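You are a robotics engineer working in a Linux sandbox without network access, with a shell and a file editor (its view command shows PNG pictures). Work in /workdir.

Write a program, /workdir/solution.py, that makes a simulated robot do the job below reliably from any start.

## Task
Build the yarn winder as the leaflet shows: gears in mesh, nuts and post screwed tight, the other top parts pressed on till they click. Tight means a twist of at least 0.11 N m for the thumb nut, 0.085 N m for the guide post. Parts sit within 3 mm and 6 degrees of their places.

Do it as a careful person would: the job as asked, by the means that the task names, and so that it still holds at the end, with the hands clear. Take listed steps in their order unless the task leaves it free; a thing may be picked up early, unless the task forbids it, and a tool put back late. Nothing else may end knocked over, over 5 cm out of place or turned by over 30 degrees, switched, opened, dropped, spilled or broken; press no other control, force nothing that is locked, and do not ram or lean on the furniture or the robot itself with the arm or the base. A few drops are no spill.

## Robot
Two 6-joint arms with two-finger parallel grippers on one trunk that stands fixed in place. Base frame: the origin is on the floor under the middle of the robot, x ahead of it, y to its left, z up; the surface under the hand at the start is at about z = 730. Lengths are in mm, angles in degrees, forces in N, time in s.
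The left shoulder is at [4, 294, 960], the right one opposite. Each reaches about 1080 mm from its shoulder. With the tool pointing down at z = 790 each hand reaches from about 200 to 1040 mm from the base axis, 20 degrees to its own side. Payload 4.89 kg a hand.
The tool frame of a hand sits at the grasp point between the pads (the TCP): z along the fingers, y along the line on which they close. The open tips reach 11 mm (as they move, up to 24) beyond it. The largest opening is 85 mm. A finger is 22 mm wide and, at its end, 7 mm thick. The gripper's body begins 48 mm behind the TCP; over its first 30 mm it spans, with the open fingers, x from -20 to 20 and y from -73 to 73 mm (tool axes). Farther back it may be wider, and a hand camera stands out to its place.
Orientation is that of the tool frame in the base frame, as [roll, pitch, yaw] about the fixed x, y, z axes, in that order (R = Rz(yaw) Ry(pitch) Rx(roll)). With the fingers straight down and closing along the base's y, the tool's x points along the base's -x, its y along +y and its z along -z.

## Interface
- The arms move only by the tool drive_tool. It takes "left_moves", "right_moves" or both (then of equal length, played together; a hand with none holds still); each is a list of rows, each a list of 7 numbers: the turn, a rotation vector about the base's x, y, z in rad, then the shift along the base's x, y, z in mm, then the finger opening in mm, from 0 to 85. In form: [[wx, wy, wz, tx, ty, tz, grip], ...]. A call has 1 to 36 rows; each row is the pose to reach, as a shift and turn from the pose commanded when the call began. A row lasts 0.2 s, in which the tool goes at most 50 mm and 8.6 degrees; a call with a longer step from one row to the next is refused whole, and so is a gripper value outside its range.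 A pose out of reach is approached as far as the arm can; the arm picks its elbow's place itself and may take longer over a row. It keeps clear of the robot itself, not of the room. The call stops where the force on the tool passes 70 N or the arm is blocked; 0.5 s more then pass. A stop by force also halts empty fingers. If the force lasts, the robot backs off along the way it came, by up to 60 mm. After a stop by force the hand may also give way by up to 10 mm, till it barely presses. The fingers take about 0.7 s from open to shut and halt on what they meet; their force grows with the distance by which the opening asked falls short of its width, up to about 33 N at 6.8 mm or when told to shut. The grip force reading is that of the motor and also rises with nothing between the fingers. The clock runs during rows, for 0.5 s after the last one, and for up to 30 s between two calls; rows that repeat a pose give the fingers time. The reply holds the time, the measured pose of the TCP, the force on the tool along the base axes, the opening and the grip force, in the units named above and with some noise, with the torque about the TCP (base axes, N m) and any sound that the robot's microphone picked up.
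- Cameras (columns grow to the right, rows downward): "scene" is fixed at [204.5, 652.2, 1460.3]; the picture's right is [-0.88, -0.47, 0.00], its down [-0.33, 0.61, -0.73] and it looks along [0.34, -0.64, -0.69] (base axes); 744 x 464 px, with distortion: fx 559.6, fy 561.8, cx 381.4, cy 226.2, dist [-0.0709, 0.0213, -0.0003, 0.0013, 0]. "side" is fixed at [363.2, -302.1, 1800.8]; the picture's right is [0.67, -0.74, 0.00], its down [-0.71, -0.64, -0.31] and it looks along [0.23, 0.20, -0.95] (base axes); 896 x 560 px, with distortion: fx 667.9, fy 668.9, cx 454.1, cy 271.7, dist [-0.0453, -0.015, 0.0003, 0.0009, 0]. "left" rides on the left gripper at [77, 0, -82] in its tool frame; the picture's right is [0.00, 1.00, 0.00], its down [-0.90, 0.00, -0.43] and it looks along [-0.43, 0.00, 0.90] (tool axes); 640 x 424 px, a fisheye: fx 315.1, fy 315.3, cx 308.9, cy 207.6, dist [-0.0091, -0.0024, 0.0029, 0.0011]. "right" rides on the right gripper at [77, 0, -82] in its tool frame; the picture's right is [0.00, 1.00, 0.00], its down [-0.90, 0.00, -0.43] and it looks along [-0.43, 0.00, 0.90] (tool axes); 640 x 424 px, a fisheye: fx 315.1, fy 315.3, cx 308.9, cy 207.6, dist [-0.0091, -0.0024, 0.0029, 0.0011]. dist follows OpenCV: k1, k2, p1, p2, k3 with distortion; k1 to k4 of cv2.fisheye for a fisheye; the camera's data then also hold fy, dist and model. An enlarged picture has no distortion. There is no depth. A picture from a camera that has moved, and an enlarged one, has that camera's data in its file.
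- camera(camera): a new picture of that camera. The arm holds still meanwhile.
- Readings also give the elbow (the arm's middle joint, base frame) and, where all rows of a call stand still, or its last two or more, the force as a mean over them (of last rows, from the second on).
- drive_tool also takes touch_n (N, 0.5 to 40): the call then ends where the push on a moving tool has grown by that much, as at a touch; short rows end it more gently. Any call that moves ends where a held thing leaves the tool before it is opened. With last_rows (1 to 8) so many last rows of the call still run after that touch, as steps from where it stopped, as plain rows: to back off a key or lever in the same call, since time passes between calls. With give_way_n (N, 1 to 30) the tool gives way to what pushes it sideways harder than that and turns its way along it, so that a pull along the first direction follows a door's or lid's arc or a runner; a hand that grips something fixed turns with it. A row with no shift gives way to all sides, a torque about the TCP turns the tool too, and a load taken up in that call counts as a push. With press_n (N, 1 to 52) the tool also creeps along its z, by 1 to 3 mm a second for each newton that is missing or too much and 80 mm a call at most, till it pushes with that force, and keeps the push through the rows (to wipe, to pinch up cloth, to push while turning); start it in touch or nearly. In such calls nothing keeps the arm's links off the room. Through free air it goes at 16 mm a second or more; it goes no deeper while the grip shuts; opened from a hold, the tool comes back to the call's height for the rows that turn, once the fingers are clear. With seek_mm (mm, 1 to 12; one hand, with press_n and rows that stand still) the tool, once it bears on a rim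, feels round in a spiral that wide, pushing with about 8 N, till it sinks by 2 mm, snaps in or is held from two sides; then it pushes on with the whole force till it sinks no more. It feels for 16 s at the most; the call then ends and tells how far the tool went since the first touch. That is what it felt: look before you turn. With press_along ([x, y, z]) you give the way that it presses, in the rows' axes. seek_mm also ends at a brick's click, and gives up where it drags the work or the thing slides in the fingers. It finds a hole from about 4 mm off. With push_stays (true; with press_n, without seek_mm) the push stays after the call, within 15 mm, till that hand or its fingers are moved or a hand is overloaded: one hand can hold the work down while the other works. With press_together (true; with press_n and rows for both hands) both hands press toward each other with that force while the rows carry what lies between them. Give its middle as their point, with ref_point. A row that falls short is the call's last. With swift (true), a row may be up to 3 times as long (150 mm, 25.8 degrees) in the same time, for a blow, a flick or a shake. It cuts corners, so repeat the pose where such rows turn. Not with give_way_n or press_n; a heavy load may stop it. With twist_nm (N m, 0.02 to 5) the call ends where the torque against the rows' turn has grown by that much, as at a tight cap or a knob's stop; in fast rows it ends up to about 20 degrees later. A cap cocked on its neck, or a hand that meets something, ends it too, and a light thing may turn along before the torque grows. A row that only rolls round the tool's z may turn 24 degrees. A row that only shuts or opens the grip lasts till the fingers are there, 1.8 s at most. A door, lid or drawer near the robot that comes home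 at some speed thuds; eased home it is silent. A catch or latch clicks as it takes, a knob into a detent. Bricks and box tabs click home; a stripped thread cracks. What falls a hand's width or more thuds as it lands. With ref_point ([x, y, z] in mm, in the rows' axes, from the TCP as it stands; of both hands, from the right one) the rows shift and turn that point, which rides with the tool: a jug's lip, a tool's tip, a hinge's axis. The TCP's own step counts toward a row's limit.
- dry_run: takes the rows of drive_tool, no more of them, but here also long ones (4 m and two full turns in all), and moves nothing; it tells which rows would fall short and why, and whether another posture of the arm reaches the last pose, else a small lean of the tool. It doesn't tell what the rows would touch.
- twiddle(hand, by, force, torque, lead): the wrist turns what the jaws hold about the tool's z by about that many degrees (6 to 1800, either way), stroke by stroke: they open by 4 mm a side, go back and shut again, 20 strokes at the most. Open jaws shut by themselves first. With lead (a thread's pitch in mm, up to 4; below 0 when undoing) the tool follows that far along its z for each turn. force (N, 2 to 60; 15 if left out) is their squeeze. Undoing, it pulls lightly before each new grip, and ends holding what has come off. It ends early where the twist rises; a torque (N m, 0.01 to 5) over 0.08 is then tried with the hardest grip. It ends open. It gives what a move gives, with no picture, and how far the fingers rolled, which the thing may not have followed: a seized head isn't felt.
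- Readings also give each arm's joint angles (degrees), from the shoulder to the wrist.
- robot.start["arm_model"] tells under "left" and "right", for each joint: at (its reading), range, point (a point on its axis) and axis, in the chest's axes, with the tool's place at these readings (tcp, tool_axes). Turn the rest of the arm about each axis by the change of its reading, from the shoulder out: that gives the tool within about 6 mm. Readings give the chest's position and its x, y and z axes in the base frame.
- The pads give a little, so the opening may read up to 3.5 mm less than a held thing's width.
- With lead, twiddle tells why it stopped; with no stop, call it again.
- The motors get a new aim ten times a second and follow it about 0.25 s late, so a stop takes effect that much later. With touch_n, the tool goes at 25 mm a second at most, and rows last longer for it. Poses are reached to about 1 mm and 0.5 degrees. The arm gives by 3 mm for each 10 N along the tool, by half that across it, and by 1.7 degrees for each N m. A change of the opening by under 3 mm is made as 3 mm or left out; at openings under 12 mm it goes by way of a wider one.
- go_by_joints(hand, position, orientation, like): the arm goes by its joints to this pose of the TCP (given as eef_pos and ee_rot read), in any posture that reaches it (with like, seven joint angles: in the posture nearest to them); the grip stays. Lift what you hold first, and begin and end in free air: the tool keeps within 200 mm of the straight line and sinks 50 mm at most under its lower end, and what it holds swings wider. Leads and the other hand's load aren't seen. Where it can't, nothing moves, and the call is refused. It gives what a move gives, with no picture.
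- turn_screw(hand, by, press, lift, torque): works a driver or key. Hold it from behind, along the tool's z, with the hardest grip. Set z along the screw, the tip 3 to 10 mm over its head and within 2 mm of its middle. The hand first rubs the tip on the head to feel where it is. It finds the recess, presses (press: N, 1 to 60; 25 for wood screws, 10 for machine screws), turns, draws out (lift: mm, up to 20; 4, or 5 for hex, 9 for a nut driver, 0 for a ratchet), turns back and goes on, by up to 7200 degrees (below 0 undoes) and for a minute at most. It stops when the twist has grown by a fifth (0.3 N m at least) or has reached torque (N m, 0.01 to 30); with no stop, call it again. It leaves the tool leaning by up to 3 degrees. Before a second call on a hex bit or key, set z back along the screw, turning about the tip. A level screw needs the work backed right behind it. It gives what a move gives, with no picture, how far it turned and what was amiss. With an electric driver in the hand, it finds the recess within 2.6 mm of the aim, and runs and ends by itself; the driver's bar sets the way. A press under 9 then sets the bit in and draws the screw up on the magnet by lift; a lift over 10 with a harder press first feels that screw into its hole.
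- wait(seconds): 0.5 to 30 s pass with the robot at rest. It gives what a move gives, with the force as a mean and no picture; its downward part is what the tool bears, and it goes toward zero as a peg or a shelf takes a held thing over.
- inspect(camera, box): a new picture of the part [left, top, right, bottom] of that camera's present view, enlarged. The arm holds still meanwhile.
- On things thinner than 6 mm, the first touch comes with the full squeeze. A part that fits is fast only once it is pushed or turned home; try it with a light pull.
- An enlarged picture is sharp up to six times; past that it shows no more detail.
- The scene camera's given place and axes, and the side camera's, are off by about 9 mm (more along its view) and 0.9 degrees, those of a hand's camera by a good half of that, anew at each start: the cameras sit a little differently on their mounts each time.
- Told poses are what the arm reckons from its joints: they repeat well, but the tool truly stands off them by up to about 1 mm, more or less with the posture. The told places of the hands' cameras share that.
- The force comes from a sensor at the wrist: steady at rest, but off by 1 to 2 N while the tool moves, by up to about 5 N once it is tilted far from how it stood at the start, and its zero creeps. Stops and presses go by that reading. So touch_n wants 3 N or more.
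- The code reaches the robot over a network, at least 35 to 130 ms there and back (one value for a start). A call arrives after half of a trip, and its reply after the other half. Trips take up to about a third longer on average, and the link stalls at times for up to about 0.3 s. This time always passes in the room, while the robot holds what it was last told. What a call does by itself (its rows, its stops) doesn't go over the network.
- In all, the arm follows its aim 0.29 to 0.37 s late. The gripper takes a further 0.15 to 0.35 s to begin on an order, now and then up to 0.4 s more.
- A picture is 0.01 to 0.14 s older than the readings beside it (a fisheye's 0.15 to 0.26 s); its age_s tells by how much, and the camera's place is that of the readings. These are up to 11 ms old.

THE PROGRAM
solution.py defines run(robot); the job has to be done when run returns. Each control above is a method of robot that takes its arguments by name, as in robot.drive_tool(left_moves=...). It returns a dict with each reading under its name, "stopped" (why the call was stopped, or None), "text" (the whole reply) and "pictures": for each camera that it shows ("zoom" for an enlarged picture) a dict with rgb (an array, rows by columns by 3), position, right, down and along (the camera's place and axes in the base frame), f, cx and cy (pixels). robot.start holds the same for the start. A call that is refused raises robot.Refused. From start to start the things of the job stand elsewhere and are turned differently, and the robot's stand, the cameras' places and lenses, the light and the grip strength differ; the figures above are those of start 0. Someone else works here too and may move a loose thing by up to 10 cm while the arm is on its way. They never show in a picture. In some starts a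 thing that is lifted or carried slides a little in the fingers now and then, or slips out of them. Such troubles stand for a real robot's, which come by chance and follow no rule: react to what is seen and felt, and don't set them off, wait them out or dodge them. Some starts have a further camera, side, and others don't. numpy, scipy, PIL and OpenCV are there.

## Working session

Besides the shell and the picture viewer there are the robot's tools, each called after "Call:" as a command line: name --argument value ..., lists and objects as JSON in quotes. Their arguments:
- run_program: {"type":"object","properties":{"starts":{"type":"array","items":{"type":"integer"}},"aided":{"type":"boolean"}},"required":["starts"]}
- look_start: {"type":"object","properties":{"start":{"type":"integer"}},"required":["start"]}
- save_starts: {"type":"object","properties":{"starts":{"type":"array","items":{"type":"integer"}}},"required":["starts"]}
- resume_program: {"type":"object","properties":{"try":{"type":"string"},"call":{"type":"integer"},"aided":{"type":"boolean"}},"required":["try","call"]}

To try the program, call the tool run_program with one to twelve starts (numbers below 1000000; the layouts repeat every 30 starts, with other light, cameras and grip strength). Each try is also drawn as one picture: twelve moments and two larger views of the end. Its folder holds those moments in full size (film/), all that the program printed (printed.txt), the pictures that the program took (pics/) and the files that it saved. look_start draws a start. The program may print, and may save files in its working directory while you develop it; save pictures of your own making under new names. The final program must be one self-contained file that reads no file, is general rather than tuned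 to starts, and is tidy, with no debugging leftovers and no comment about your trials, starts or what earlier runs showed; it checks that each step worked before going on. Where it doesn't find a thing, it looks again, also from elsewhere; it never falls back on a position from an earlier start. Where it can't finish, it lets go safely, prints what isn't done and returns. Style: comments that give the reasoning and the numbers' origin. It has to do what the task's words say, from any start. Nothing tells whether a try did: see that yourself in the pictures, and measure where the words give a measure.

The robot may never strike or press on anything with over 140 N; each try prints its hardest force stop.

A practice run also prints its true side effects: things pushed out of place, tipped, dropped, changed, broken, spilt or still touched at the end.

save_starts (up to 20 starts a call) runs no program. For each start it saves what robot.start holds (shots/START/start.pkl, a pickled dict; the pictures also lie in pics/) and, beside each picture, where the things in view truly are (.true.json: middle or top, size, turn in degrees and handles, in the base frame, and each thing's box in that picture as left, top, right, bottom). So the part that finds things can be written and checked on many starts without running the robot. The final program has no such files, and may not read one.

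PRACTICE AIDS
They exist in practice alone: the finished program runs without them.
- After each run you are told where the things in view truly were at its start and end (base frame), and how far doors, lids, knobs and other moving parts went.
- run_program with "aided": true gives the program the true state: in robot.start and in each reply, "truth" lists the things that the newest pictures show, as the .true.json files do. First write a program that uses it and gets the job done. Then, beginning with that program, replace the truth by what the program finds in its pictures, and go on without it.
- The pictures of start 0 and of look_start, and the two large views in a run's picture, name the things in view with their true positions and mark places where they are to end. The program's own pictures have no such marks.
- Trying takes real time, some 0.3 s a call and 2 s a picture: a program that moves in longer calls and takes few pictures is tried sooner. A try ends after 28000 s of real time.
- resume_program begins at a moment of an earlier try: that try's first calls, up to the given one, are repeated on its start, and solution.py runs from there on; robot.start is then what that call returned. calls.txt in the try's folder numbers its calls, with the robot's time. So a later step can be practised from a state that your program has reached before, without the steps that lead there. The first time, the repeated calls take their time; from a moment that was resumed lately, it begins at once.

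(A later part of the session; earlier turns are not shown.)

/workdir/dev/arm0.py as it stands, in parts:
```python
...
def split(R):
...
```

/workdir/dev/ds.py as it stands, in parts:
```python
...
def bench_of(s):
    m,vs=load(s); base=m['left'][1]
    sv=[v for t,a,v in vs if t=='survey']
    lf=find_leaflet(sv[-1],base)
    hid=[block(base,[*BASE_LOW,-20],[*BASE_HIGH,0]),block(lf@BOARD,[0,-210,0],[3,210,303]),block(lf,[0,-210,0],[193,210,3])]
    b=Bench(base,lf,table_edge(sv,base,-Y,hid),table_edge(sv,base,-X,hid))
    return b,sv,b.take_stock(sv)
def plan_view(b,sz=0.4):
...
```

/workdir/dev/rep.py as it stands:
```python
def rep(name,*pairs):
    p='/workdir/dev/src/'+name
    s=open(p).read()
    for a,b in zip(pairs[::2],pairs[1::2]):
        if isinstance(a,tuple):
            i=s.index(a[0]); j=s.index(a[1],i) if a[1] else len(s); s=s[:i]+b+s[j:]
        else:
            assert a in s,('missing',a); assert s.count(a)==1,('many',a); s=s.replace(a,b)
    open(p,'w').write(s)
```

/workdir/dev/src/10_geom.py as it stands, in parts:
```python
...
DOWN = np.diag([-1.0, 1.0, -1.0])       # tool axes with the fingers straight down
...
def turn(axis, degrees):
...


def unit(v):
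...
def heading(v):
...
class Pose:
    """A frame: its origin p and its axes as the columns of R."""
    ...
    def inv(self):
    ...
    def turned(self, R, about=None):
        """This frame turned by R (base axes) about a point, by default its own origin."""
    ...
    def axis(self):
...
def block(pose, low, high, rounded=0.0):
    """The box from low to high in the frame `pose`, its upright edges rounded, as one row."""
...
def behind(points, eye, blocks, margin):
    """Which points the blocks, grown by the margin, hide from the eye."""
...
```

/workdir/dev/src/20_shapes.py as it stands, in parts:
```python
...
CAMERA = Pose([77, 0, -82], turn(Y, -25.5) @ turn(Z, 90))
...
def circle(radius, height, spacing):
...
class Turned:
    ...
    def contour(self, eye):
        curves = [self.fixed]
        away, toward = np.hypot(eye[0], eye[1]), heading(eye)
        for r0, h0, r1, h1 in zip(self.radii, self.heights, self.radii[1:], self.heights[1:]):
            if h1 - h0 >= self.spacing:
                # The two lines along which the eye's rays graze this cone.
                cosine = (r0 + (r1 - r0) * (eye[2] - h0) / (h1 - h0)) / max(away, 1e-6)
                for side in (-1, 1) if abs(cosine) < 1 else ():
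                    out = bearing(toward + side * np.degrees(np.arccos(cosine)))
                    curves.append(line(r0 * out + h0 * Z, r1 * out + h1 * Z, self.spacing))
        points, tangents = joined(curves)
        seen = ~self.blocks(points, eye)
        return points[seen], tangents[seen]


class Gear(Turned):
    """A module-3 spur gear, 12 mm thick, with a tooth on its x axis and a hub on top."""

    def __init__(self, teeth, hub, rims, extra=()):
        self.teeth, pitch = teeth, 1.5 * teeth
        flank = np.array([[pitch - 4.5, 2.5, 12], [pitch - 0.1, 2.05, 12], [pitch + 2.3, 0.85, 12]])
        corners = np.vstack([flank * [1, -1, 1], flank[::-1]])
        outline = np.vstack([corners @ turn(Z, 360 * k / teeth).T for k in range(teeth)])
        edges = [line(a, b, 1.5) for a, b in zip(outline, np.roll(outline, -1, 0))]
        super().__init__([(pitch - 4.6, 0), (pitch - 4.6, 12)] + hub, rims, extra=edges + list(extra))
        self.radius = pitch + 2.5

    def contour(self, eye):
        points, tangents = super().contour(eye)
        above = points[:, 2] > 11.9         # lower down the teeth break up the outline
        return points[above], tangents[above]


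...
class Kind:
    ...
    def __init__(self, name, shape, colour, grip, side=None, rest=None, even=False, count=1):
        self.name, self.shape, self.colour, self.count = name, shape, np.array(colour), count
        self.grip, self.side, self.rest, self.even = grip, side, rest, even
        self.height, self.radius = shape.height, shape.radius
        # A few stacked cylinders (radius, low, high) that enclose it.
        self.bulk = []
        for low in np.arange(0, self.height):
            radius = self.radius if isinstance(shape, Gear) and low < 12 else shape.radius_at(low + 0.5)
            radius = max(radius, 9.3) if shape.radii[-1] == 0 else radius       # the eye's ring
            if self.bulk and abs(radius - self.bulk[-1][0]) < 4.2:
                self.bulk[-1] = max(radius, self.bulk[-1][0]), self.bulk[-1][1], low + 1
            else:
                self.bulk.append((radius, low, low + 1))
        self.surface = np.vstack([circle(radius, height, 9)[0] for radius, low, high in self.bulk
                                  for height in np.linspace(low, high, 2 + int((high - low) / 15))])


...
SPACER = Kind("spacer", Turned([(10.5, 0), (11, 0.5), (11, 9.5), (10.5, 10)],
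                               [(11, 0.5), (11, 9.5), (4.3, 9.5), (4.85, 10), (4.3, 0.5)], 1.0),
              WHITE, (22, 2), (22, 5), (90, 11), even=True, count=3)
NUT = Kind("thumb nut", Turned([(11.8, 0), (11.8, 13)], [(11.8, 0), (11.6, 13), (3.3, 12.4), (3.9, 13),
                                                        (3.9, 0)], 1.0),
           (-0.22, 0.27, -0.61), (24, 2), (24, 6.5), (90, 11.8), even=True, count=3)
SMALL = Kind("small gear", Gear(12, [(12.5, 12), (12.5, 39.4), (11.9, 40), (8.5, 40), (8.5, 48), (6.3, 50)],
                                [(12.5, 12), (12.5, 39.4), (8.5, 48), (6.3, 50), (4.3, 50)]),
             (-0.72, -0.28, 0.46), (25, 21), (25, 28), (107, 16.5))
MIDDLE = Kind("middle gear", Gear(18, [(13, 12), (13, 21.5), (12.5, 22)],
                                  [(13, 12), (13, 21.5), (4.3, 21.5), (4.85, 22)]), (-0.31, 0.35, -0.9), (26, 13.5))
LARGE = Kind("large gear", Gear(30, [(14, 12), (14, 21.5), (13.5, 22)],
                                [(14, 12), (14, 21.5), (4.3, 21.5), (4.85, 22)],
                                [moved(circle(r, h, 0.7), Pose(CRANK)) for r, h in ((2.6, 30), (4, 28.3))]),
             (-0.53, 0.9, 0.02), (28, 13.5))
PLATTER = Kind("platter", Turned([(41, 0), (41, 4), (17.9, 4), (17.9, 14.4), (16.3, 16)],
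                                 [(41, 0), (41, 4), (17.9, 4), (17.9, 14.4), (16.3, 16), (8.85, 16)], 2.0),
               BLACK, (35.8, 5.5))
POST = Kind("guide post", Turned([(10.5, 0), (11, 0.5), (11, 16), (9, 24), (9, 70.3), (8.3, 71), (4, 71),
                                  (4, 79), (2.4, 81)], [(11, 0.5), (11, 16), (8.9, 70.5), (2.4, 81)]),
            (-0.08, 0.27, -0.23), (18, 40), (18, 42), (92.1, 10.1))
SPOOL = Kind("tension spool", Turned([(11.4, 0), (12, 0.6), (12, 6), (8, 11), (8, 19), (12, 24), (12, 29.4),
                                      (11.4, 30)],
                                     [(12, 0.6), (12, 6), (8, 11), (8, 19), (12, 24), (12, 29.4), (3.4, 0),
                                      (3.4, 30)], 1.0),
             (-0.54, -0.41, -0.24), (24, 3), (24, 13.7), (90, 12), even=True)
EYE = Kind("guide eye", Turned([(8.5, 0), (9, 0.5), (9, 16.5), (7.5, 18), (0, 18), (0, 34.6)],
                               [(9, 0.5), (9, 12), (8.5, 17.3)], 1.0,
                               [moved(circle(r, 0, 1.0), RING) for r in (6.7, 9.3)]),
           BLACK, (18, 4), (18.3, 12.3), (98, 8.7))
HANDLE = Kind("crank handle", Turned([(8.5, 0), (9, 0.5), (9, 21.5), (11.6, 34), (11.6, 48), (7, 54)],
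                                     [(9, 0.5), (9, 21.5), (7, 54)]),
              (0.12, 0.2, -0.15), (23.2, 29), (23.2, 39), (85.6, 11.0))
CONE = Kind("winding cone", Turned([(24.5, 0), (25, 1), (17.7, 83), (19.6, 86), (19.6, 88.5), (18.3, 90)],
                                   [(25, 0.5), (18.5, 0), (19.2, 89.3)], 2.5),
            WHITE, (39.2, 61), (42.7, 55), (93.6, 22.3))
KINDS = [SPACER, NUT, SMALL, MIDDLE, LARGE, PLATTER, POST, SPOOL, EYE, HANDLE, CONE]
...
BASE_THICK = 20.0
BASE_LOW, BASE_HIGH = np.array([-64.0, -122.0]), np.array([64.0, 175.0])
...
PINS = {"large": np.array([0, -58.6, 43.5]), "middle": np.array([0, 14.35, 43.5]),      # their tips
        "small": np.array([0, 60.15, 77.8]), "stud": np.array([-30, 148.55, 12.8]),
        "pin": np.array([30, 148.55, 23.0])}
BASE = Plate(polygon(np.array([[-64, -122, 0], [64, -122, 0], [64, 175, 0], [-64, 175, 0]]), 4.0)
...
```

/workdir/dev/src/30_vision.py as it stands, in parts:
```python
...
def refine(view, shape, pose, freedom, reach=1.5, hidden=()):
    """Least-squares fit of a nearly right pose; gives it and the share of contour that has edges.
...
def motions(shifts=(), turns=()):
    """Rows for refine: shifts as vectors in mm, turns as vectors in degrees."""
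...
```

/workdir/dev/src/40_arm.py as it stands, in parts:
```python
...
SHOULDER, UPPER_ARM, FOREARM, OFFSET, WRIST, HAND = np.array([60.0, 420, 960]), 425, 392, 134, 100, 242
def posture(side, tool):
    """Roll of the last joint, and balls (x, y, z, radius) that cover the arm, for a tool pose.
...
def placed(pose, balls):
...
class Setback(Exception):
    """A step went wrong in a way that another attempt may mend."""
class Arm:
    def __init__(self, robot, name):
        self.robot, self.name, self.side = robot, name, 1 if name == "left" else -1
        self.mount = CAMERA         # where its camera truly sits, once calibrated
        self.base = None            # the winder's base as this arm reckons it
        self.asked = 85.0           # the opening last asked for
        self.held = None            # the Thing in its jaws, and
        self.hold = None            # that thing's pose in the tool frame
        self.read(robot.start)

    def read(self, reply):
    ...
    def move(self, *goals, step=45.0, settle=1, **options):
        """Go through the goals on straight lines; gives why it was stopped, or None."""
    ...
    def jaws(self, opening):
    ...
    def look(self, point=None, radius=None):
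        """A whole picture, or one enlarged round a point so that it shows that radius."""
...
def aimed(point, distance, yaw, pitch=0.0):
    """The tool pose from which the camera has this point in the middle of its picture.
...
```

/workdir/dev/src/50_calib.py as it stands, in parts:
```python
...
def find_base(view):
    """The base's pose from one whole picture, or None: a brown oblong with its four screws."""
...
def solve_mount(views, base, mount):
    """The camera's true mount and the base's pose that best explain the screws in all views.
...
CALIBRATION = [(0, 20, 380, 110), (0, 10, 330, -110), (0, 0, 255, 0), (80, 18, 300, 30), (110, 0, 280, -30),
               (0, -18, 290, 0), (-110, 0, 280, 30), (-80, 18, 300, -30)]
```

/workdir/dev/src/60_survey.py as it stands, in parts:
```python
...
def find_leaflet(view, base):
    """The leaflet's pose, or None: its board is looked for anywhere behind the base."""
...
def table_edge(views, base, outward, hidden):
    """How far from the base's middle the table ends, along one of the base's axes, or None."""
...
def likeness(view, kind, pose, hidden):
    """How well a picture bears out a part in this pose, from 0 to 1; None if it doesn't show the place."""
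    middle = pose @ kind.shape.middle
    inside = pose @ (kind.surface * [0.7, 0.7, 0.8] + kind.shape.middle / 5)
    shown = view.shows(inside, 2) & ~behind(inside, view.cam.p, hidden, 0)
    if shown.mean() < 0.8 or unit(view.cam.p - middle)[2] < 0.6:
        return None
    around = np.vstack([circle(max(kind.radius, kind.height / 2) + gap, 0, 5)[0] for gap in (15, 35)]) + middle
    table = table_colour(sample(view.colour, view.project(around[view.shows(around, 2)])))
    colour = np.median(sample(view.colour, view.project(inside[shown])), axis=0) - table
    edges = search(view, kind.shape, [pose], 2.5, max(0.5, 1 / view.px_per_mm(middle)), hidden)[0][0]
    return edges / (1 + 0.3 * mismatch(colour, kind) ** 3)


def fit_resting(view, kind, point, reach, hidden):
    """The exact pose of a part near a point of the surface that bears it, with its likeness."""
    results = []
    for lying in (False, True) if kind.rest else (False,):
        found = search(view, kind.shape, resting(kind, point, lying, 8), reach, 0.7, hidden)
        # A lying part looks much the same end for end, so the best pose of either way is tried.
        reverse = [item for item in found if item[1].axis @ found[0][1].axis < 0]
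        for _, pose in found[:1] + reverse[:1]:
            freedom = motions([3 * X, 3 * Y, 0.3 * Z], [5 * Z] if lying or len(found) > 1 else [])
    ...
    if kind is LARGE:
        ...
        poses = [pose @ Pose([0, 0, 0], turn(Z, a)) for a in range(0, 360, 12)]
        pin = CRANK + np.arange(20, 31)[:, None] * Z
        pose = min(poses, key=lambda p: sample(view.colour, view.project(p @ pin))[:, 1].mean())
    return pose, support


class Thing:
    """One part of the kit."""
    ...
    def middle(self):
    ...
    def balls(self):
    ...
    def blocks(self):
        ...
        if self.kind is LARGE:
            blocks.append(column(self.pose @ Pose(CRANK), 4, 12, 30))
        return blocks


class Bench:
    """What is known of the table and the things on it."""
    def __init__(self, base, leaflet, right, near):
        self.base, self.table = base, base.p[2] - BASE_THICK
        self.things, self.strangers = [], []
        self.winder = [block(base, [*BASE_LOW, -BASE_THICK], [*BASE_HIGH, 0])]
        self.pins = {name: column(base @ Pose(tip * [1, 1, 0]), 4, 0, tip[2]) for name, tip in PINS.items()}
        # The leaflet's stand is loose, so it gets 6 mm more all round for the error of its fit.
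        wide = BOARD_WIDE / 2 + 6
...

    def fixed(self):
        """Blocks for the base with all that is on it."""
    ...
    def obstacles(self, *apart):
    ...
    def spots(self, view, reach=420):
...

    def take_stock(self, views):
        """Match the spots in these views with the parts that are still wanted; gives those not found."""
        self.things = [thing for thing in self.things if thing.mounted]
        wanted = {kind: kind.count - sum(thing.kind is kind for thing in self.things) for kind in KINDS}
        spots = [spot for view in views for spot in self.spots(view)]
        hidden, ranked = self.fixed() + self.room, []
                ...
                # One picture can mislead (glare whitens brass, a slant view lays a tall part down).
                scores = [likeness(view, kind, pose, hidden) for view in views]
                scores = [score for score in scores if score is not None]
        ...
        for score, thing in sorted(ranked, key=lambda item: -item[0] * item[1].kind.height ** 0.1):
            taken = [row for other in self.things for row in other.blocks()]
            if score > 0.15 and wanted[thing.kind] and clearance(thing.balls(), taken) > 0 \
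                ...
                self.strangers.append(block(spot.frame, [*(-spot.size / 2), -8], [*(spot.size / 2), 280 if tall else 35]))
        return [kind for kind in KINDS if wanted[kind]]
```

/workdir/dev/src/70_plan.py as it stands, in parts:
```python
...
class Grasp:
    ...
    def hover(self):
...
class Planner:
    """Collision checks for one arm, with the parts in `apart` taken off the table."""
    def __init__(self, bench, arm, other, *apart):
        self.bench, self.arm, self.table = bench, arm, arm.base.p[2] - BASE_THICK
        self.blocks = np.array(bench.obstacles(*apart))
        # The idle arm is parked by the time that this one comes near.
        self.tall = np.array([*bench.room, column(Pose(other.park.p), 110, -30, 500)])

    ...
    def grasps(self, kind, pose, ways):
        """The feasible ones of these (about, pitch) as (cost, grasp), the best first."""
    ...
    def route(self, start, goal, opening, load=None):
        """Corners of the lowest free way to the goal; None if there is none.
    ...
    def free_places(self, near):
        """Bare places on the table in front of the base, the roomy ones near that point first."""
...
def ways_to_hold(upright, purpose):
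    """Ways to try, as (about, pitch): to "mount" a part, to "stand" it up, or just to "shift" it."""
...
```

View /tmp/o.png

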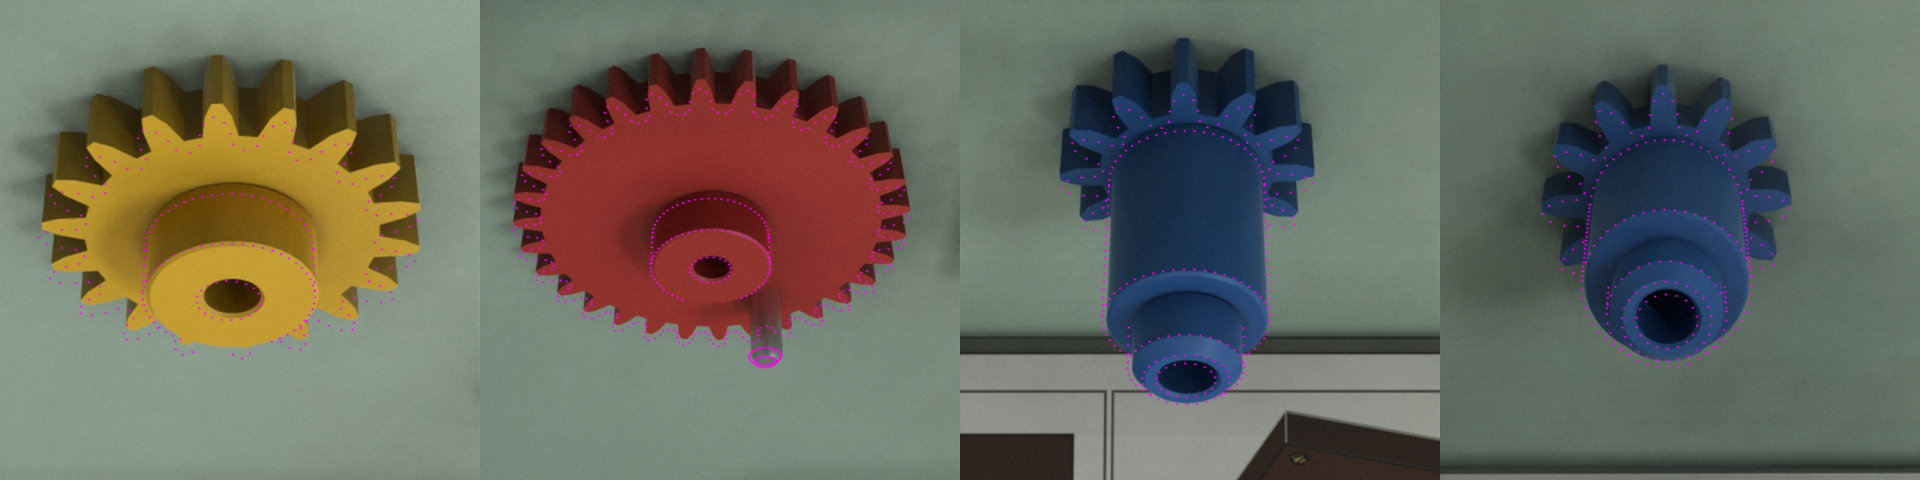

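```bash
cd /workdir && python3 - <<'EOF'
exec(open('/workdir/dev/rep.py').read())
s=open('dev/src/20_shapes.py').read()
s=s.replace("12 mm thick","10 mm thick").replace("2.5, 12], [pitch - 0.1, 2.05, 12], [pitch + 2.3, 0.85, 12]]","2.5, 10], [pitch - 0.1, 2.05, 10], [pitch + 2.3, 0.85, 10]]").replace("(pitch - 4.6, 12)]","(pitch - 4.6, 10)]").replace("> 11.9  ",">  9.9  ").replace(">  9.9  ","> 9.9   ").replace("(12.5, 12)","(12.5, 10)").replace("(13, 12)","(13, 10)").replace("(14, 12)","(14, 10)").replace("low < 12","low < 10").replace("(26, 13.5)","(26, 12.5)").replace("(28, 13.5)","(28, 12.5)").replace("if h1 - h0 >= self.spacing:","if h1 - h0 >= self.spacing and r0 > 0:")
open('dev/src/20_shapes.py','w').write(s)
rep('60_survey.py',"np.arange(20, 31)","np.arange(12, 19)","4, 12, 30))","4, 10, 30))",
"    if shown.mean() < 0.8 or unit(view.cam.p - middle)[2] < 0.6:","    if shown.mean() < 0.7:",
"scores = [likeness(view, kind, pose, hidden) for view in views]","scores = [likeness(view, kind, pose, hidden) for view in views if unit(view.cam.p - pose.p)[2] > 0.6]",
'''        self.things = [thing for thing in self.things if thing.mounted]
        wanted''','''        wanted''',
'''        self.strangers = []
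        known = [row for thing in self.things for row in thing.blocks()]
        for spot in spots:
            if spot.size.min() > 13 and''','''        return spots

    def note_strangers(self, spots):
        """Keep the spots that are no part of the kit as obstacles."""
        self.strangers = []
        known = [row for thing in self.things for row in thing.blocks()]
        for spot in spots:
            if spot.size.min() > 13 and''',
"        return [kind for kind in KINDS if wanted[kind]]\n","",
"still wanted; gives those not found.","still missing; gives the spots.",
"        wanted = {kind: kind.count - sum(thing.kind is kind for thing in self.things) for kind in KINDS}\n","        wanted = {kind: self.missing(kind) for kind in KINDS}\n",
"    def take_stock(","    def missing(self, kind):\n        return kind.count - sum(thing.kind is kind for thing in self.things)\n\n    def take_stock(",
"taken = [row for other in self.things for row in other.blocks()]","taken = [row for other in self.things for row in other.blocks()] + self.strangers")
rep('40_arm.py',"        self.asked = 85.0 ","        # Where it waits: high up before its own shoulder, out of the other's way.\n        self.park = Pose([380, 400 * self.side, 1080], DOWN)\n        self.asked = 85.0 ")
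EOF
sed -i 's/    return b,sv,b.take_stock(sv)/    b.note_strangers(b.take_stock(sv)); return b,sv,[k for k in KINDS if b.missing(k)]/' dev/ds.py
cat > dev/src/80_build.py <<'EOF'
# ---------------------------------------------------------------------------------------------
# The job
# ---------------------------------------------------------------------------------------------
class Step:
    """One part's place on the base.

    seat: height of its underside when home. entry: the same as it meets its pin.
    yaw: its turn, where that matters. torque: for a screwed part. click: for a pressed one."""

    def __init__(self, kind, pin, seat, entry=None, yaw=None, torque=None, click=False, short=0.0):
        self.kind, self.pin, self.seat, self.yaw = kind, pin, seat, yaw
        self.entry = entry or PINS[pin][2]
        self.torque, self.click, self.short = torque, click, short
        self.name = f"{kind.name} on the {pin}"

    def poses(self, base):
        """All the poses of the part that are right."""
        place = np.r_[PINS[self.pin][:2], self.seat]
        if self.yaw is None:
            return [base @ Pose(place, turn(Z, a)) for a in range(0, 360, 15)]
        period = 180 if self.kind is EYE else 360 if self.kind is LARGE else 360 / self.kind.shape.teeth
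        return [base @ Pose(place, turn(Z, self.yaw + a)) for a in np.arange(0, 360, period)]


# The leaflet's steps in its order. It shows the crank pointing outward, which puts a tooth of the
# large gear on the line of the axles; the middle gear then needs a gap there, and the small a tooth.
STEPS = [Step(SPACER, "large", 0), Step(SPACER, "middle", 0),
         Step(SPACER, "small", 0, short=9),         # the palm would meet the tall axle
         Step(SMALL, "small", 10, yaw=-90), Step(MIDDLE, "middle", 10, yaw=-80), Step(LARGE, "large", 10, yaw=-90),
         Step(NUT, "middle", 32.5, torque=0.11), Step(NUT, "large", 32.5, torque=0.11),
         Step(PLATTER, "small", 50), Step(NUT, "small", 66.8, torque=0.11),
         Step(POST, "stud", 0, torque=0.085),
         Step(SPOOL, "pin", 0, click=True), Step(EYE, "stud", 71, 81, yaw=90, click=True),
         Step(CONE, "small", 54, 80, click=True), Step(HANDLE, "crank", 20, click=True)]

# Where the survey's pictures are taken from, as the tool's place by the base and its pitch.
STATIONS = {"left": [(-190, 50, 15), (-190, 310, 15), (60, 340, 0)],
            "right": [(-190, -260, 15), (60, -280, 0), (60, 10, 0)]}


class Builder:
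    def __init__(self, robot):
        self.arms = [Arm(robot, "left"), Arm(robot, "right")]
        self.bench = None

    def other(self, arm):
        return self.arms[arm is self.arms[0]]

    def planner(self, arm, *apart):
        return Planner(self.bench, arm, self.other(arm), *apart, arm.held)

    # -- Moving ---------------------------------------------------------------------------------
    def park(self, arm):
        if np.linalg.norm(arm.tool.p - arm.park.p) > 5:
            self.travel(arm, arm.park)

    def travel(self, arm, goal):
        """Move the hand to a pose by a free way. Before the survey all poses lie high over the table."""
        corners = [goal]
        if self.bench:
            load = placed(arm.hold, Thing(arm.held.kind, Pose([0, 0, 0])).balls()) if arm.held else None
            corners = self.planner(arm).route(arm.tool, goal, arm.opening, load)
        if corners is None:
            raise Setback("no free way for the hand")
        if arm.move(*corners):
            raise Setback(f"the hand was stopped on its way: {arm.reply['stopped']}")

    def go(self, arm, goal):
        self.park(self.other(arm))
        self.travel(arm, goal)

    # -- Getting to know the bench --------------------------------------------------------------
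    def calibrate(self, arm, base):
        centre, views = base @ [-15, 10, 0], []
        for yaw, pitch, distance, shift in CALIBRATION:
            inward = unit((SHOULDER * [1, arm.side, 1] - centre) * [1, 1, 0])
            poses = [aimed(centre + shift * Y + back * inward, distance, yaw, pitch) for back in (0, 40, 80, 120)]
            for pose in [pose for pose in poses if posture(arm.side, pose)][:1]:
                self.go(arm, pose)
                views.append(arm.look(centre, 175))
        arm.mount, arm.base, scatter, count = solve_mount(views, base, arm.mount)
        print("cal", arm.name, (CAMERA.inv() @ arm.mount).p.round(1), arm.base.p.round(1), round(heading(arm.base.R[:, 0]), 2), round(scatter, 2), count)

    def overview(self, arm):
        views = []
        for x, y, pitch in STATIONS[arm.name]:
            poses = [Pose(arm.base @ [x - back, y, 290], turn(Y, pitch - back / 10) @ DOWN) for back in (0, 50, 100)]
            self.go(arm, next(pose for pose in poses if posture(arm.side, pose)))
            views.append(arm.look())
        return views

    def survey(self):
        left, right = self.arms
        base, views = find_base(left.look()), []
        for arm in self.arms:
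            self.calibrate(arm, base)
            views += self.overview(arm)
        base = left.base
        leaflet = find_leaflet(views[-1], base)
        hidden = Bench(base, leaflet, 2000, 2000).room[:3] + [block(base, [*BASE_LOW, -BASE_THICK], [*BASE_HIGH, 0])]
        self.bench = Bench(base, leaflet, *(table_edge(views, base, way, hidden) for way in (-Y, -X)))
        self.bench.note_strangers(self.bench.take_stock(views))
        print("stock", [(t.kind.name, t.middle.round().tolist(), t.upright) for t in self.bench.things])

    def locate(self, arm, thing):
        """Measure a loose part from where the hand is; a part that isn't there is looked for."""
        kind, table = thing.kind, arm.base.p[2] - BASE_THICK
        view = arm.look(thing.middle, max(kind.radius, kind.height / 2) + 24)
        hidden = self.bench.fixed() + self.bench.room
        pose, support = fit_resting(view, kind, np.r_[thing.middle[:2], table], 14, hidden)
        score = likeness(view, kind, pose, hidden) or 0
        print("locate", kind.name, (pose @ kind.shape.middle).round(1), round(support, 2), round(score, 2))
        if score < 0.3:
            self.bench.things.remove(thing)
            self.look_for(kind, thing.middle)
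            raise Setback(f"the {kind.name} wasn't where it had been")
        thing.pose = pose

    def viewpoint(self, point, distance):
        """An arm and a pose from which its camera looks down on a point."""
        options = []
        for arm in self.arms:
            planner = self.planner(arm)
            for yaw, pitch in itertools.product(range(-150, 181, 30), (20, 5, -10, -22)):
                pose = aimed(point, distance, yaw, pitch)
                if not behind(point[None] + 5 * Z, (pose @ CAMERA).p, self.bench.room + self.bench.fixed(), 8)[0]:
                    options.append((planner.cost([pose], 85) + abs(pitch - 20) / 25 + self.effort(arm, pose), arm, pose))
        cost, arm, pose = min(options, key=lambda item: item[0])
        if cost == np.inf:
            raise Setback("no place to look from")
        return arm, pose

    def effort(self, arm, pose):
        return np.linalg.norm(arm.tool.p - pose.p) / 1000 + np.linalg.norm(arm.tool.R - pose.R) / 10

    def look_for(self, kind, near):
        """Find a part again: first round the place where it was, then all over the table."""
        arm, pose = self.viewpoint(near, 340)
        arm.jaws(85)
        self.go(arm, pose)
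        self.bench.take_stock([arm.look()])
        if self.bench.missing(kind):
            for arm in self.arms:
                arm.jaws(85)
            self.bench.things = [thing for thing in self.bench.things if thing.mounted]
            self.bench.strangers = []
            views = [view for arm in self.arms for view in self.overview(arm)]
            self.bench.note_strangers(self.bench.take_stock(views))

    # -- Choosing what to do with a part --------------------------------------------------------
    def seating(self, planner, step, hold, width):
        """The cheapest (cost, pose of the part) in which a hand that holds it so can seat it."""
        options = []
        for pose in step.poses(planner.arm.base):
            tool = pose @ hold.inv()
            key = planner.arm.name, round(heading(tool.R[:, 0]) / 3)
            if key not in planner.known:
                rises = np.linspace(step.short, step.entry - step.seat + 8, 4)
                planner.known[key] = planner.cost([tool + rise * Z for rise in rises], width + 10)
            options.append((planner.known[key], pose))
        return min(options, key=lambda item: item[0])

    def plan_mount(self, thing, step):
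        """(cost, arm, grasp, pose) to put an upright part straight on its place, or None."""
        options = []
        for arm in self.arms:
            planner = self.planner(arm, thing)
            for cost, grasp in planner.grasps(thing.kind, thing.pose, ways_to_hold(True, "mount")):
                more, pose = self.seating(planner, step, grasp.hold, grasp.width)
                turning = np.linalg.norm((pose @ grasp.hold.inv()).R - grasp.tool.R) / 10
                options.append((cost + more + turning + self.effort(arm, grasp.hover), arm, grasp, pose))
        return min((o for o in options if o[0] < np.inf), key=lambda item: item[0], default=None)

    def plan_move(self, thing, step, purpose, useful):
        """(cost, arm, grasp, pose) to set a part down where `useful` says that it can go on from."""
        kind, options = thing.kind, []
        ends = [thing.pose]
        if kind.even and not thing.upright:
            ends.append(thing.pose @ Pose(kind.height * Z, turn(X, 180)))
        for arm, pose in itertools.product(self.arms, ends):
            planner = self.planner(arm, thing)
            for cost, grasp in planner.grasps(kind, pose, ways_to_hold(thing.upright, purpose)):
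                options.append((cost + abs(grasp.tool.axis[2] + 1) * 3 + self.effort(arm, grasp.hover), planner, grasp, pose))
        for cost, planner, grasp, pose in sorted(options, key=lambda item: item[0])[:6]:
            near = (thing.middle + self.bench.base.p) / 2
            for place in planner.free_places(near)[:12]:
                start = Pose(place) if purpose == "stand" else pose + (place - thing.middle) * [1, 1, 0]
                targets = []
                for yaw in range(0, 360, 20):
                    target = start.turned(turn(Z, yaw), place)
                    tool = target @ grasp.hold.inv()
                    more = planner.cost([tool + 1.0 * Z, tool + 25 * Z, tool + -45 * tool.axis], grasp.width + 14)
                    targets.append((more + np.linalg.norm(tool.R - grasp.tool.R) / 10, target))
                for more, target in sorted(targets, key=lambda item: item[0])[:8]:
                    if more < 6 and useful(target):
                        return cost + more, planner.arm, grasp, target
        return None

    def plan(self, thing, step):
        """The next move that brings a part nearer to its place: its purpose, arm, grasp and goal."""
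        def from_there(planning):
            def useful(pose):
                now, thing.pose = thing.pose, pose
                plan = planning()
                thing.pose = now
                return plan is not None and plan[0] < 7
            return useful

        def mount():
            return self.plan_mount(thing, step)

        def stand():
            return self.plan_move(thing, step, "stand", from_there(mount))

        purpose, direct = ("mount", mount) if thing.upright else ("stand", stand)
        plan = direct()
        if plan is None:
            purpose, plan = "shift", self.plan_move(thing, step, "shift", from_there(direct))
        if plan is None:
            raise Setback(f"no way to take the {thing.kind.name}")
        return purpose, *plan[1:]

    # -- Handling -------------------------------------------------------------------------------
    def take(self, thing, step):
        """Go to a part, measure it and pick it up; gives the purpose, the arm and the part's goal."""
        if not thing.upright or not thing.kind.even:
            arm, pose = self.viewpoint(thing.middle, 215)
            arm.asked = 85
            self.go(arm, pose)
            self.locate(arm, thing)
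        for _ in range(4):
            purpose, arm, grasp, goal = self.plan(thing, step)
            print("plan", purpose, arm.name, grasp.about, grasp.pitch, grasp.opening, goal.p.round())
            if np.linalg.norm(arm.tool.p - grasp.hover.p) < 8 and np.linalg.norm(arm.tool.R - grasp.tool.R) < 0.4 and _:
                break
            arm.jaws(grasp.opening)
            self.go(arm, grasp.hover)
            self.locate(arm, thing)
        else:
            raise Setback(f"the {thing.kind.name} isn't seen the same way twice")
        if arm.asked != grasp.opening:
            arm.jaws(grasp.opening)
        arm.move(grasp.hover, grasp.tool + -30 * grasp.tool.axis, settle=0)
        if arm.move(grasp.tool, touch_n=6) and np.linalg.norm(arm.tool.p - grasp.tool.p) > 2.5:
            arm.move(grasp.hover)
            raise Setback(f"the fingers met something on their way to the {thing.kind.name}")
        reached = arm.tool
        arm.jaws(grasp.width - 9)
        print("grip", round(arm.opening, 1), grasp.width, arm.reply[arm.name + "_gripper_force"], (reached.p - grasp.tool.p).round(1), arm.reply[arm.name + "_wrist_force"])
        if not -4.5 < arm.opening - grasp.width < 2:
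            arm.jaws(grasp.opening)
            arm.move(grasp.hover)
            raise Setback(f"the jaws didn't shut on the {thing.kind.name}")
        # The pads centre the part between them; else it sits as it lay.
        hold = reached.inv() @ (grasp.tool @ grasp.hold)
        arm.held, arm.hold, arm.width = thing, hold + (grasp.hold.p[1] - hold.p[1]) * Y, arm.opening
        arm.move(arm.tool + 14 * Z)
        self.check_hold(arm)
        return purpose, arm, goal

    def check_hold(self, arm):
        """See how the part sits in the jaws now: it may have slid, or be gone."""
        thing = arm.held
        kind, pose = thing.kind, arm.tool @ arm.hold
        if abs(arm.opening - arm.width) > 4:
            raise Setback(f"the {kind.name} slipped from the fingers")
        view = arm.look(pose @ kind.shape.middle, max(kind.radius, kind.height / 2) + 12)
        x, y, z = arm.tool.R.T
        turns = [3 * y, 1 * x] + ([2 * pose.axis] if kind is EYE or isinstance(kind.shape, Gear) else [])
        fitted, support = refine(view, kind.shape, pose, motions([1.5 * x, 0.4 * y, 1.5 * z], turns), 2.0)
        change = pose.inv() @ fitted
        print("hold", kind.name, round(support, 2), ((fitted.p - pose.p) @ arm.tool.R).round(2), np.degrees(Rotation.from_matrix(fitted.R @ pose.R.T).as_rotvec() @ arm.tool.R).round(1), round(arm.opening, 1))
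        DEBUG(view, kind.shape, fitted)
        arm.hold = view.tool.inv() @ fitted

    def let_go(self, arm, slack, away):
        thing = arm.held
        thing.pose = arm.tool @ arm.hold
        arm.jaws(arm.width + slack)
        arm.held = None
        arm.move(arm.tool + away)

    def set_down(self, arm, goal):
        """Put the held part on the table in this pose."""
        thing = arm.held
        self.go(arm, (goal + 16 * Z) @ arm.hold.inv())
        self.check_hold(arm)
        tool = goal @ arm.hold.inv()
        arm.move(tool + 8 * Z, settle=0)
        arm.move(tool + -3 * Z, step=3, touch_n=3.5)
        print("set down", (arm.tool.p - tool.p).round(1), arm.reply["stopped"] is not None, arm.reply[arm.name + "_wrist_force"])
        self.let_go(arm, 16, -45 * arm.tool.axis)
        thing.pose = goal

    def put_on(self, arm, step, goal):
        """Bring the held part over its pin and lower it as far as it goes by itself."""
        thing = arm.held
        above = goal + (step.entry - step.seat + 6) * Z
        self.go(arm, above @ arm.hold.inv())
        self.check_hold(arm)
        arm.move(above @ arm.hold.inv())
        depth = step.short - 2
        arm.move((goal + depth * Z) @ arm.hold.inv(), step=4, touch_n=6)
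        now = goal.inv() @ arm.tool @ arm.hold
        print("put on", step.name, arm.name, now.p.round(2), arm.reply["stopped"] is not None, arm.reply[arm.name + "_wrist_force"], arm.reply[arm.name + "_torque"])

    def mount(self, step):
        loose = [thing for thing in self.bench.things if thing.kind is step.kind and not thing.mounted]
        thing = min(loose, key=lambda thing: np.linalg.norm(thing.middle - self.bench.base.p))
        while True:
            purpose, arm, goal = self.take(thing, step)
            if purpose == "mount":
                break
            self.set_down(arm, goal)
        self.put_on(arm, step, goal)
        CHECKPOINT(self, "put")
        if step.torque or step.click:
            raise SystemExit
        self.let_go(arm, 10, (step.entry - step.seat + 25) * Z)
        thing.pose, thing.mounted = goal, True


EOF
python3 - <<'EOF'
exec(open('/workdir/dev/rep.py').read())
rep('70_plan.py',"        self.blocks = np.array(bench.obstacles(*apart))\n","        self.blocks, self.known = np.array(bench.obstacles(*apart)), {}\n")
rep('20_shapes.py','''        "pin": np.array([30, 148.55, 23.0])}''','''        "pin": np.array([30, 148.55, 23.0]), "crank": np.array([0, -89.1, 40.0])}''')
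rep('60_survey.py',"for name, tip in PINS.items()}","for name, tip in PINS.items() if name != 'crank'}")
EOF
cat > dev/devrun.py <<'EOF'
import pickle,time
_n=[0,0]
def DEBUG(view,shape,pose,tag=""):
    im=view.pic['rgb'].copy()
    for u,v in view.contour(shape,pose)[1]: cv2.circle(im,(int(round(u*8)),int(round(v*8))),8,(255,0,255),-1,cv2.LINE_AA,3)
    _n[0]+=1; cv2.imwrite(f"dbg{_n[0]:03d}{tag}.jpg",im[...,::-1])
    pickle.dump((view.pic,view.tool.p,view.tool.R,view.cam.p,view.cam.R,view.opening,pose.p,pose.R),open(f"dbg{_n[0]:03d}{tag}.pkl","wb"))
def enc(o):
    if isinstance(o,Kind): return ('K',o.name)
    if isinstance(o,(Pose,Thing,Bench)): return ('O',type(o).__name__,{k:enc(v) for k,v in o.__dict__.items()})
    if isinstance(o,list): return [enc(v) for v in o]
    return o
def dec(o):
    if isinstance(o,tuple) and len(o) and isinstance(o[0],str):
        if o[0]=='K': return [k for k in KINDS if k.name==o[1]][0]
        if o[0]=='O':
            c=globals()[o[1]]; x=c.__new__(c); x.__dict__.update({k:dec(v) for k,v in o[2].items()}); return x
    if isinstance(o,list): return [dec(v) for v in o]
    return o
def CHECKPOINT(b,tag):
    arms=[{k:(b.bench.things.index(v) if k=='held' and v else enc(v)) for k,v in a.__dict__.items() if k not in('robot','reply')} for a in b.arms]
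    pickle.dump((enc(b.bench),arms),open(f"ck{_n[1]}.pkl","wb")); print("== checkpoint",tag,"call",_n[1],"cpu",round(time.process_time()))
def RESTORE(b,f):
    bench,arms=pickle.load(open(f,'rb')); b.bench=dec(bench)
    for a,d in zip(b.arms,arms):
        for k,v in d.items():
            if k not in('tool','opening'): setattr(a,k,b.bench.things[v] if k=='held' and v is not None else dec(v))
class Counted:
    def __init__(s,r): s._r=r
    def __getattr__(s,k):
        f=getattr(s._r,k)
        if k in('start','Refused'): return f
        def g(**a):
            _n[1]+=1; r=f(**a)
            if 'ound' in r['text'] or 'click' in r['text']: print("   [",_n[1],[l for l in r['text'].split('\n') if 'ound' in l or 'click' in l],"]")
            return r
        return g
EOF
cat > dev/r1.py <<'EOF'
def run(robot):
    b=Builder(Counted(robot)); b.survey(); CHECKPOINT(b,"survey")
    try:
        for step in STEPS:
            b.mount(step); CHECKPOINT(b,step.name)
    except SystemExit: pass
EOF
dev/build.sh dev/devrun.py dev/r1.py
cat > /tmp/a.py <<'EOF'
exec(open('/workdir/dev/ds.py').read())
import time
class FR:
    start=pickle.load(open('/workdir/shots/0/start.pkl','rb'))
for s in (0,3,4):
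    bench,sv,miss=bench_of(s); m,_=load(s)
    b=Builder(FR()); b.bench=bench
    for a in b.arms: a.mount,a.base=m[a.name]; a.tool=a.park
    for step in STEPS:
        t0=time.process_time()
        th=[t for t in bench.things if t.kind is step.kind and not t.mounted][0]; out=[]
        try:
            for i in range(4):
                purpose,arm,g,goal=b.plan(th,step); out.append((purpose,arm.name,g.about,g.pitch)); th.pose=goal
                if purpose=='mount': break
        except Setback as e: out.append(str(e))
        th.pose=step.poses(bench.base)[0]; th.mounted=True
        print(s,step.name,out,round(time.process_time()-t0,1))
EOF
python3 /tmp/a.py
```

```text
0 spacer on the large [('mount', 'right', 0, 0)] 0.4
0 spacer on the middle [('shift', 'right', 315, -26), ('mount', 'right', 315, 0)] 1.0
0 spacer on the small [('shift', 'right', 315, -14), ('mount', 'right', 345, 0)] 1.1
0 small gear on the small [('mount', 'right', 15, 0)] 0.4
0 middle gear on the middle [('mount', 'right', 15, 0)] 0.7
0 large gear on the large [('mount', 'right', 45, 0)] 0.2
0 thumb nut on the middle [('mount', 'right', 30, 0)] 0.4
0 thumb nut on the large [('mount', 'left', 0, 0)] 0.4
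0 platter on the small [('mount', 'left', 345, 0)] 0.4
0 thumb nut on the small [('mount', 'left', 45, 0)] 0.2
0 guide post on the stud [('stand', 'left', 180, 58), ('mount', 'left', 225, 0)] 0.9
0 tension spool on the pin ['no way to take the tension spool'] 0.1
0 guide eye on the stud [('shift', 'left', 0, -104), ('stand', 'left', 180, 58), ('mount', 'right', 285, 0)] 1.5
0 winding cone on the small [('stand', 'right', 180, 58), ('mount', 'left', 30, 0)] 0.9
0 crank handle on the crank [('stand', 'left', 180, 58), ('mount', 'right', 345, 0)] 0.9
3 spacer on the large [('mount', 'right', 0, 0)] 0.3
3 spacer on the middle [('mount', 'right', 330, 0)] 0.2
3 spacer on the small [('mount', 'right', 0, 0)] 0.2
3 small gear on the small [('mount', 'right', 0, 0)] 0.2
3 middle gear on the middle [('shift', 'right', 315, -26), ('mount', 'right', 0, 0)] 1.3
3 large gear on the large [('mount', 'right', 30, 0)] 0.1
3 thumb nut on the middle [('mount', 'right', 30, 0)] 0.4
3 thumb nut on the large [('mount', 'right', 45, 0)] 0.3
3 platter on the small [('mount', 'left', 0, 0)] 0.2
3 thumb nut on the small [('mount', 'left', 0, 0)] 0.2
3 guide post on the stud [('shift', 'right', 180, 90), ('stand', 'right', 180, 58), ('mount', 'right', 255, 0)] 1.5
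3 tension spool on the pin [('stand', 'right', 180, 58), ('mount', 'right', 180, 0)] 0.4
3 guide eye on the stud [('shift', 'left', 0, -104), ('stand', 'right', 180, 58), ('mount', 'right', 270, 0)] 1.6
3 winding cone on the small [('stand', 'left', 180, 58), ('mount', 'right', 300, 0)] 0.9
3 crank handle on the crank [('stand', 'right', 180, 58), ('mount', 'right', 180, 0)] 0.5
4 spacer on the large [('mount', 'right', 0, 0)] 0.2
4 spacer on the middle [('mount', 'right', 0, 0)] 0.2
4 spacer on the small [('shift', 'right', 315, -26), ('mount', 'right', 330, 0)] 1.0
4 small gear on the small [('mount', 'right', 345, 0)] 0.2
4 middle gear on the middle [('mount', 'right', 345, 0)] 0.4
4 large gear on the large [('mount', 'right', 15, 0)] 0.2
4 thumb nut on the middle [('mount', 'right', 45, 0)] 0.3
4 thumb nut on the large [('mount', 'right', 15, 0)] 0.4
4 platter on the small [('mount', 'right', 0, 0)] 0.4
4 thumb nut on the small [('mount', 'left', 345, 0)] 0.2
4 guide post on the stud [('shift', 'left', 180, 90), ('stand', 'right', 180, 58), ('mount', 'right', 150, 0)] 1.5
4 tension spool on the pin [('stand', 'left', 180, 58), ('mount', 'right', 330, 0)] 0.5
4 guide eye on the stud [('stand', 'left', 180, 58), ('mount', 'left', 180, 0)] 0.9
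4 winding cone on the small [('shift', 'left', 0, -90), ('stand', 'right', 180, 58), ('mount', 'right', 135, 0)] 1.5
4 crank handle on the crank [('stand', 'right', 180, 58), ('mount', 'right', 165, 0)] 0.6
```

Call:
run_program --starts '[0]' --aided true

```text
start 0: the program ran to its end; ended at 278 s after 178 calls; force stops 0; side effects: yw nut1 is still touched; picture: runs/008_start0/film.png
truly, at the start (base frame, mm): gear spacer middle [609.0, -443.0, 735.0], turned 133.0 degrees; gear spacer middle [812.0, -411.0, 735.0], turned 45.0 degrees; gear spacer middle [550.0, -279.0, 735.0], turned 164.0 degrees; large gear middle [659.0, -246.0, 745.0], turned 26.0 degrees; middle gear middle [447.0, -79.0, 741.0], turned 4.0 degrees; small gear middle [765.0, -67.0, 755.0], turned -28.0 degrees; thumb nut middle [501.0, -12.0, 736.0], turned -32.0 degrees; thumb nut middle [583.0, 300.0, 736.0], turned -140.0 degrees; thumb nut middle [618.0, 397.0, 736.0], turned -115.0 degrees; crank handle middle [497.0, -189.0, 741.0], turned -105.0 degrees; yarn platter middle [606.0, 193.0, 738.0], turned 49.0 degrees; winding cone middle [450.0, 225.0, 752.0], turned -55.0 degrees; tension spool middle [920.0, -283.0, 741.0], turned -139.0 degrees; guide post middle [748.0, 134.0, 740.0], turned 129.0 degrees; guide eye middle [817.0, 295.0, 738.0], turned -145.0 degrees; yarn winder leaflet middle [917.0, -32.0, 863.0], turned -90.0 degrees
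truly, at the end (base frame, mm): gear spacer middle [620.0, -32.0, 755.0], turned -141.0 degrees; gear spacer middle [620.0, 14.0, 755.0], turned 31.0 degrees; gear spacer middle [620.0, -105.0, 755.0], turned -177.0 degrees; large gear middle [620.0, -105.0, 775.0], turned -78.0 degrees; middle gear middle [620.0, -32.0, 771.0], turned 60.0 degrees; small gear middle [529.0, -66.0, 745.0], turned -36.0 degrees; thumb nut middle [619.0, -33.0, 802.0], turned -20.0 degrees; thumb nut middle [583.0, 300.0, 736.0], turned -140.0 degrees; thumb nut middle [618.0, 397.0, 736.0], turned -115.0 degrees; crank handle middle [497.0, -189.0, 741.0], turned -105.0 degrees; yarn platter middle [606.0, 193.0, 738.0], turned 49.0 degrees; winding cone middle [450.0, 225.0, 752.0], turned -55.0 degrees; tension spool middle [920.0, -283.0, 741.0], turned -139.0 degrees; guide post middle [748.0, 134.0, 740.0], turned 129.0 degrees; guide eye middle [817.0, 295.0, 738.0], turned -145.0 degrees; yarn winder leaflet middle [917.0, -32.0, 863.0], turned -90.0 degrees
9  735.7] 0.8 0.63
plan mount right 30 0 36 [620.  14. 751.]
grip 21.3 22 31.7 [ 0.2  0.4 -0.2] [-0.5, 0.1, 0.7]
hold spacer 0.72 [0.12 0.08 0.63] [ 0. -0. -0.] 21.3
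hold spacer 0.75 [ 0.12  0.06 -0.13] [-0.1  0.2  0. ] 21.3
put on spacer on the small right [-0.17 -0.24  7.4 ] False [-0.1, -0.1, 0.3] [0.02, -0.02, 0.02]
== checkpoint put call 116 cpu 23
== checkpoint spacer on the small call 118 cpu 23
locate small gear [764.8 -66.5 755.6] 0.35 0.51
plan mount right 15 0 39 [620.  14. 761.]
locate small gear [764.6 -67.1 755.6] 0.38 0.51
plan mount right 15 0 39 [620.  14. 761.]
grip 23.6 25 31.9 [ 0.5 -0.  -0.2] [0.2, -0.2, 0.1]
hold small gear 0.39 [-2.9  -0.03  6.48] [-0.   2.7 -0.1] 23.6
hold small gear 0.48 [-1.14  0.13  6.05] [0.  5.3 0.1] 23.6
put on small gear on the small right [-0.58 -0.09 55.6 ] True [-0.5, -0.5, 1.2] [0.04, -0.02, 0.02]
== checkpoint put call 132 cpu 25
== checkpoint small gear on the small call 134 cpu 25
locate middle gear [445.4 -78.7 741.9] 0.58 0.71
plan mount right 15 0 40 [620. -32. 761.]
locate middle gear [445.2 -79.  741.8] 0.61 0.66
plan mount right 15 0 40 [620. -32. 761.]
grip 26.0 26 27.2 [-0.2 -0.1 -0.6] [-0.3, 0.4, 0.5]
hold middle gear 0.65 [-0.1   0.13  0.57] [-0.1 -0.1 -0. ] 26.0
hold middle gear 0.62 [-0.21  0.01  0.06] [ 0.  -0.4 -0. ] 26.0
put on middle gear on the middle right [ 0.14  0.14 -0.2 ] True [-0.2, 0.1, 1.0] [0.0, -0.03, 0.03]
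== checkpoint put call 148 cpu 27
== checkpoint middle gear on the middle call 150 cpu 27
locate large gear [ 659.3 -245.6  742. ] 0.51 0.68
plan mount right 45 0 42 [ 620. -105.  761.]
locate large gear [ 659.2 -246.3  742.2] 0.57 0.57
plan mount right 45 0 42 [ 620. -105.  761.]
grip 27.2 28 32.0 [ 0.4 -0.2 -0.2] [0.1, 0.3, 0.2]
hold large gear 0.65 [ 0.32  0.09 -0.31] [-0.   0.1  0.1] 26.8
hold large gear 0.69 [ 0.06  0.04 -0.04] [-0.   0.2  0. ] 26.8
put on large gear on the large right [ 0.36  0.43 23.93] True [-0.2, -0.2, 1.1] [0.09, 0.03, 0.01]
== checkpoint put call 164 cpu 28
== checkpoint large gear on the large call 166 cpu 28
plan mount right 30 0 38 [620. -32. 783.]
locate thumb nut [500.9 -11.4 737.1] 0.69 0.64
plan mount right 30 0 38 [620. -32. 783.]
grip 23.6 24 32.4 [-0.3  0.5 -0.1] [-0.3, -0.2, 0.6]
hold thumb nut 0.42 [-6.29  0.26  4.64] [  0.3 -15.1  -0. ] 23.6
hold thumb nut 0.45 [ 0.9  -0.12 -3.03] [-0.4 -7.5  0. ] 23.6
put on thumb nut on the middle right [ 0.16  0.68 10.35] True [-0.6, 0.5, 1.5] [0.1, -0.12, 0.03]
== checkpoint put call 178 cpu 29
```

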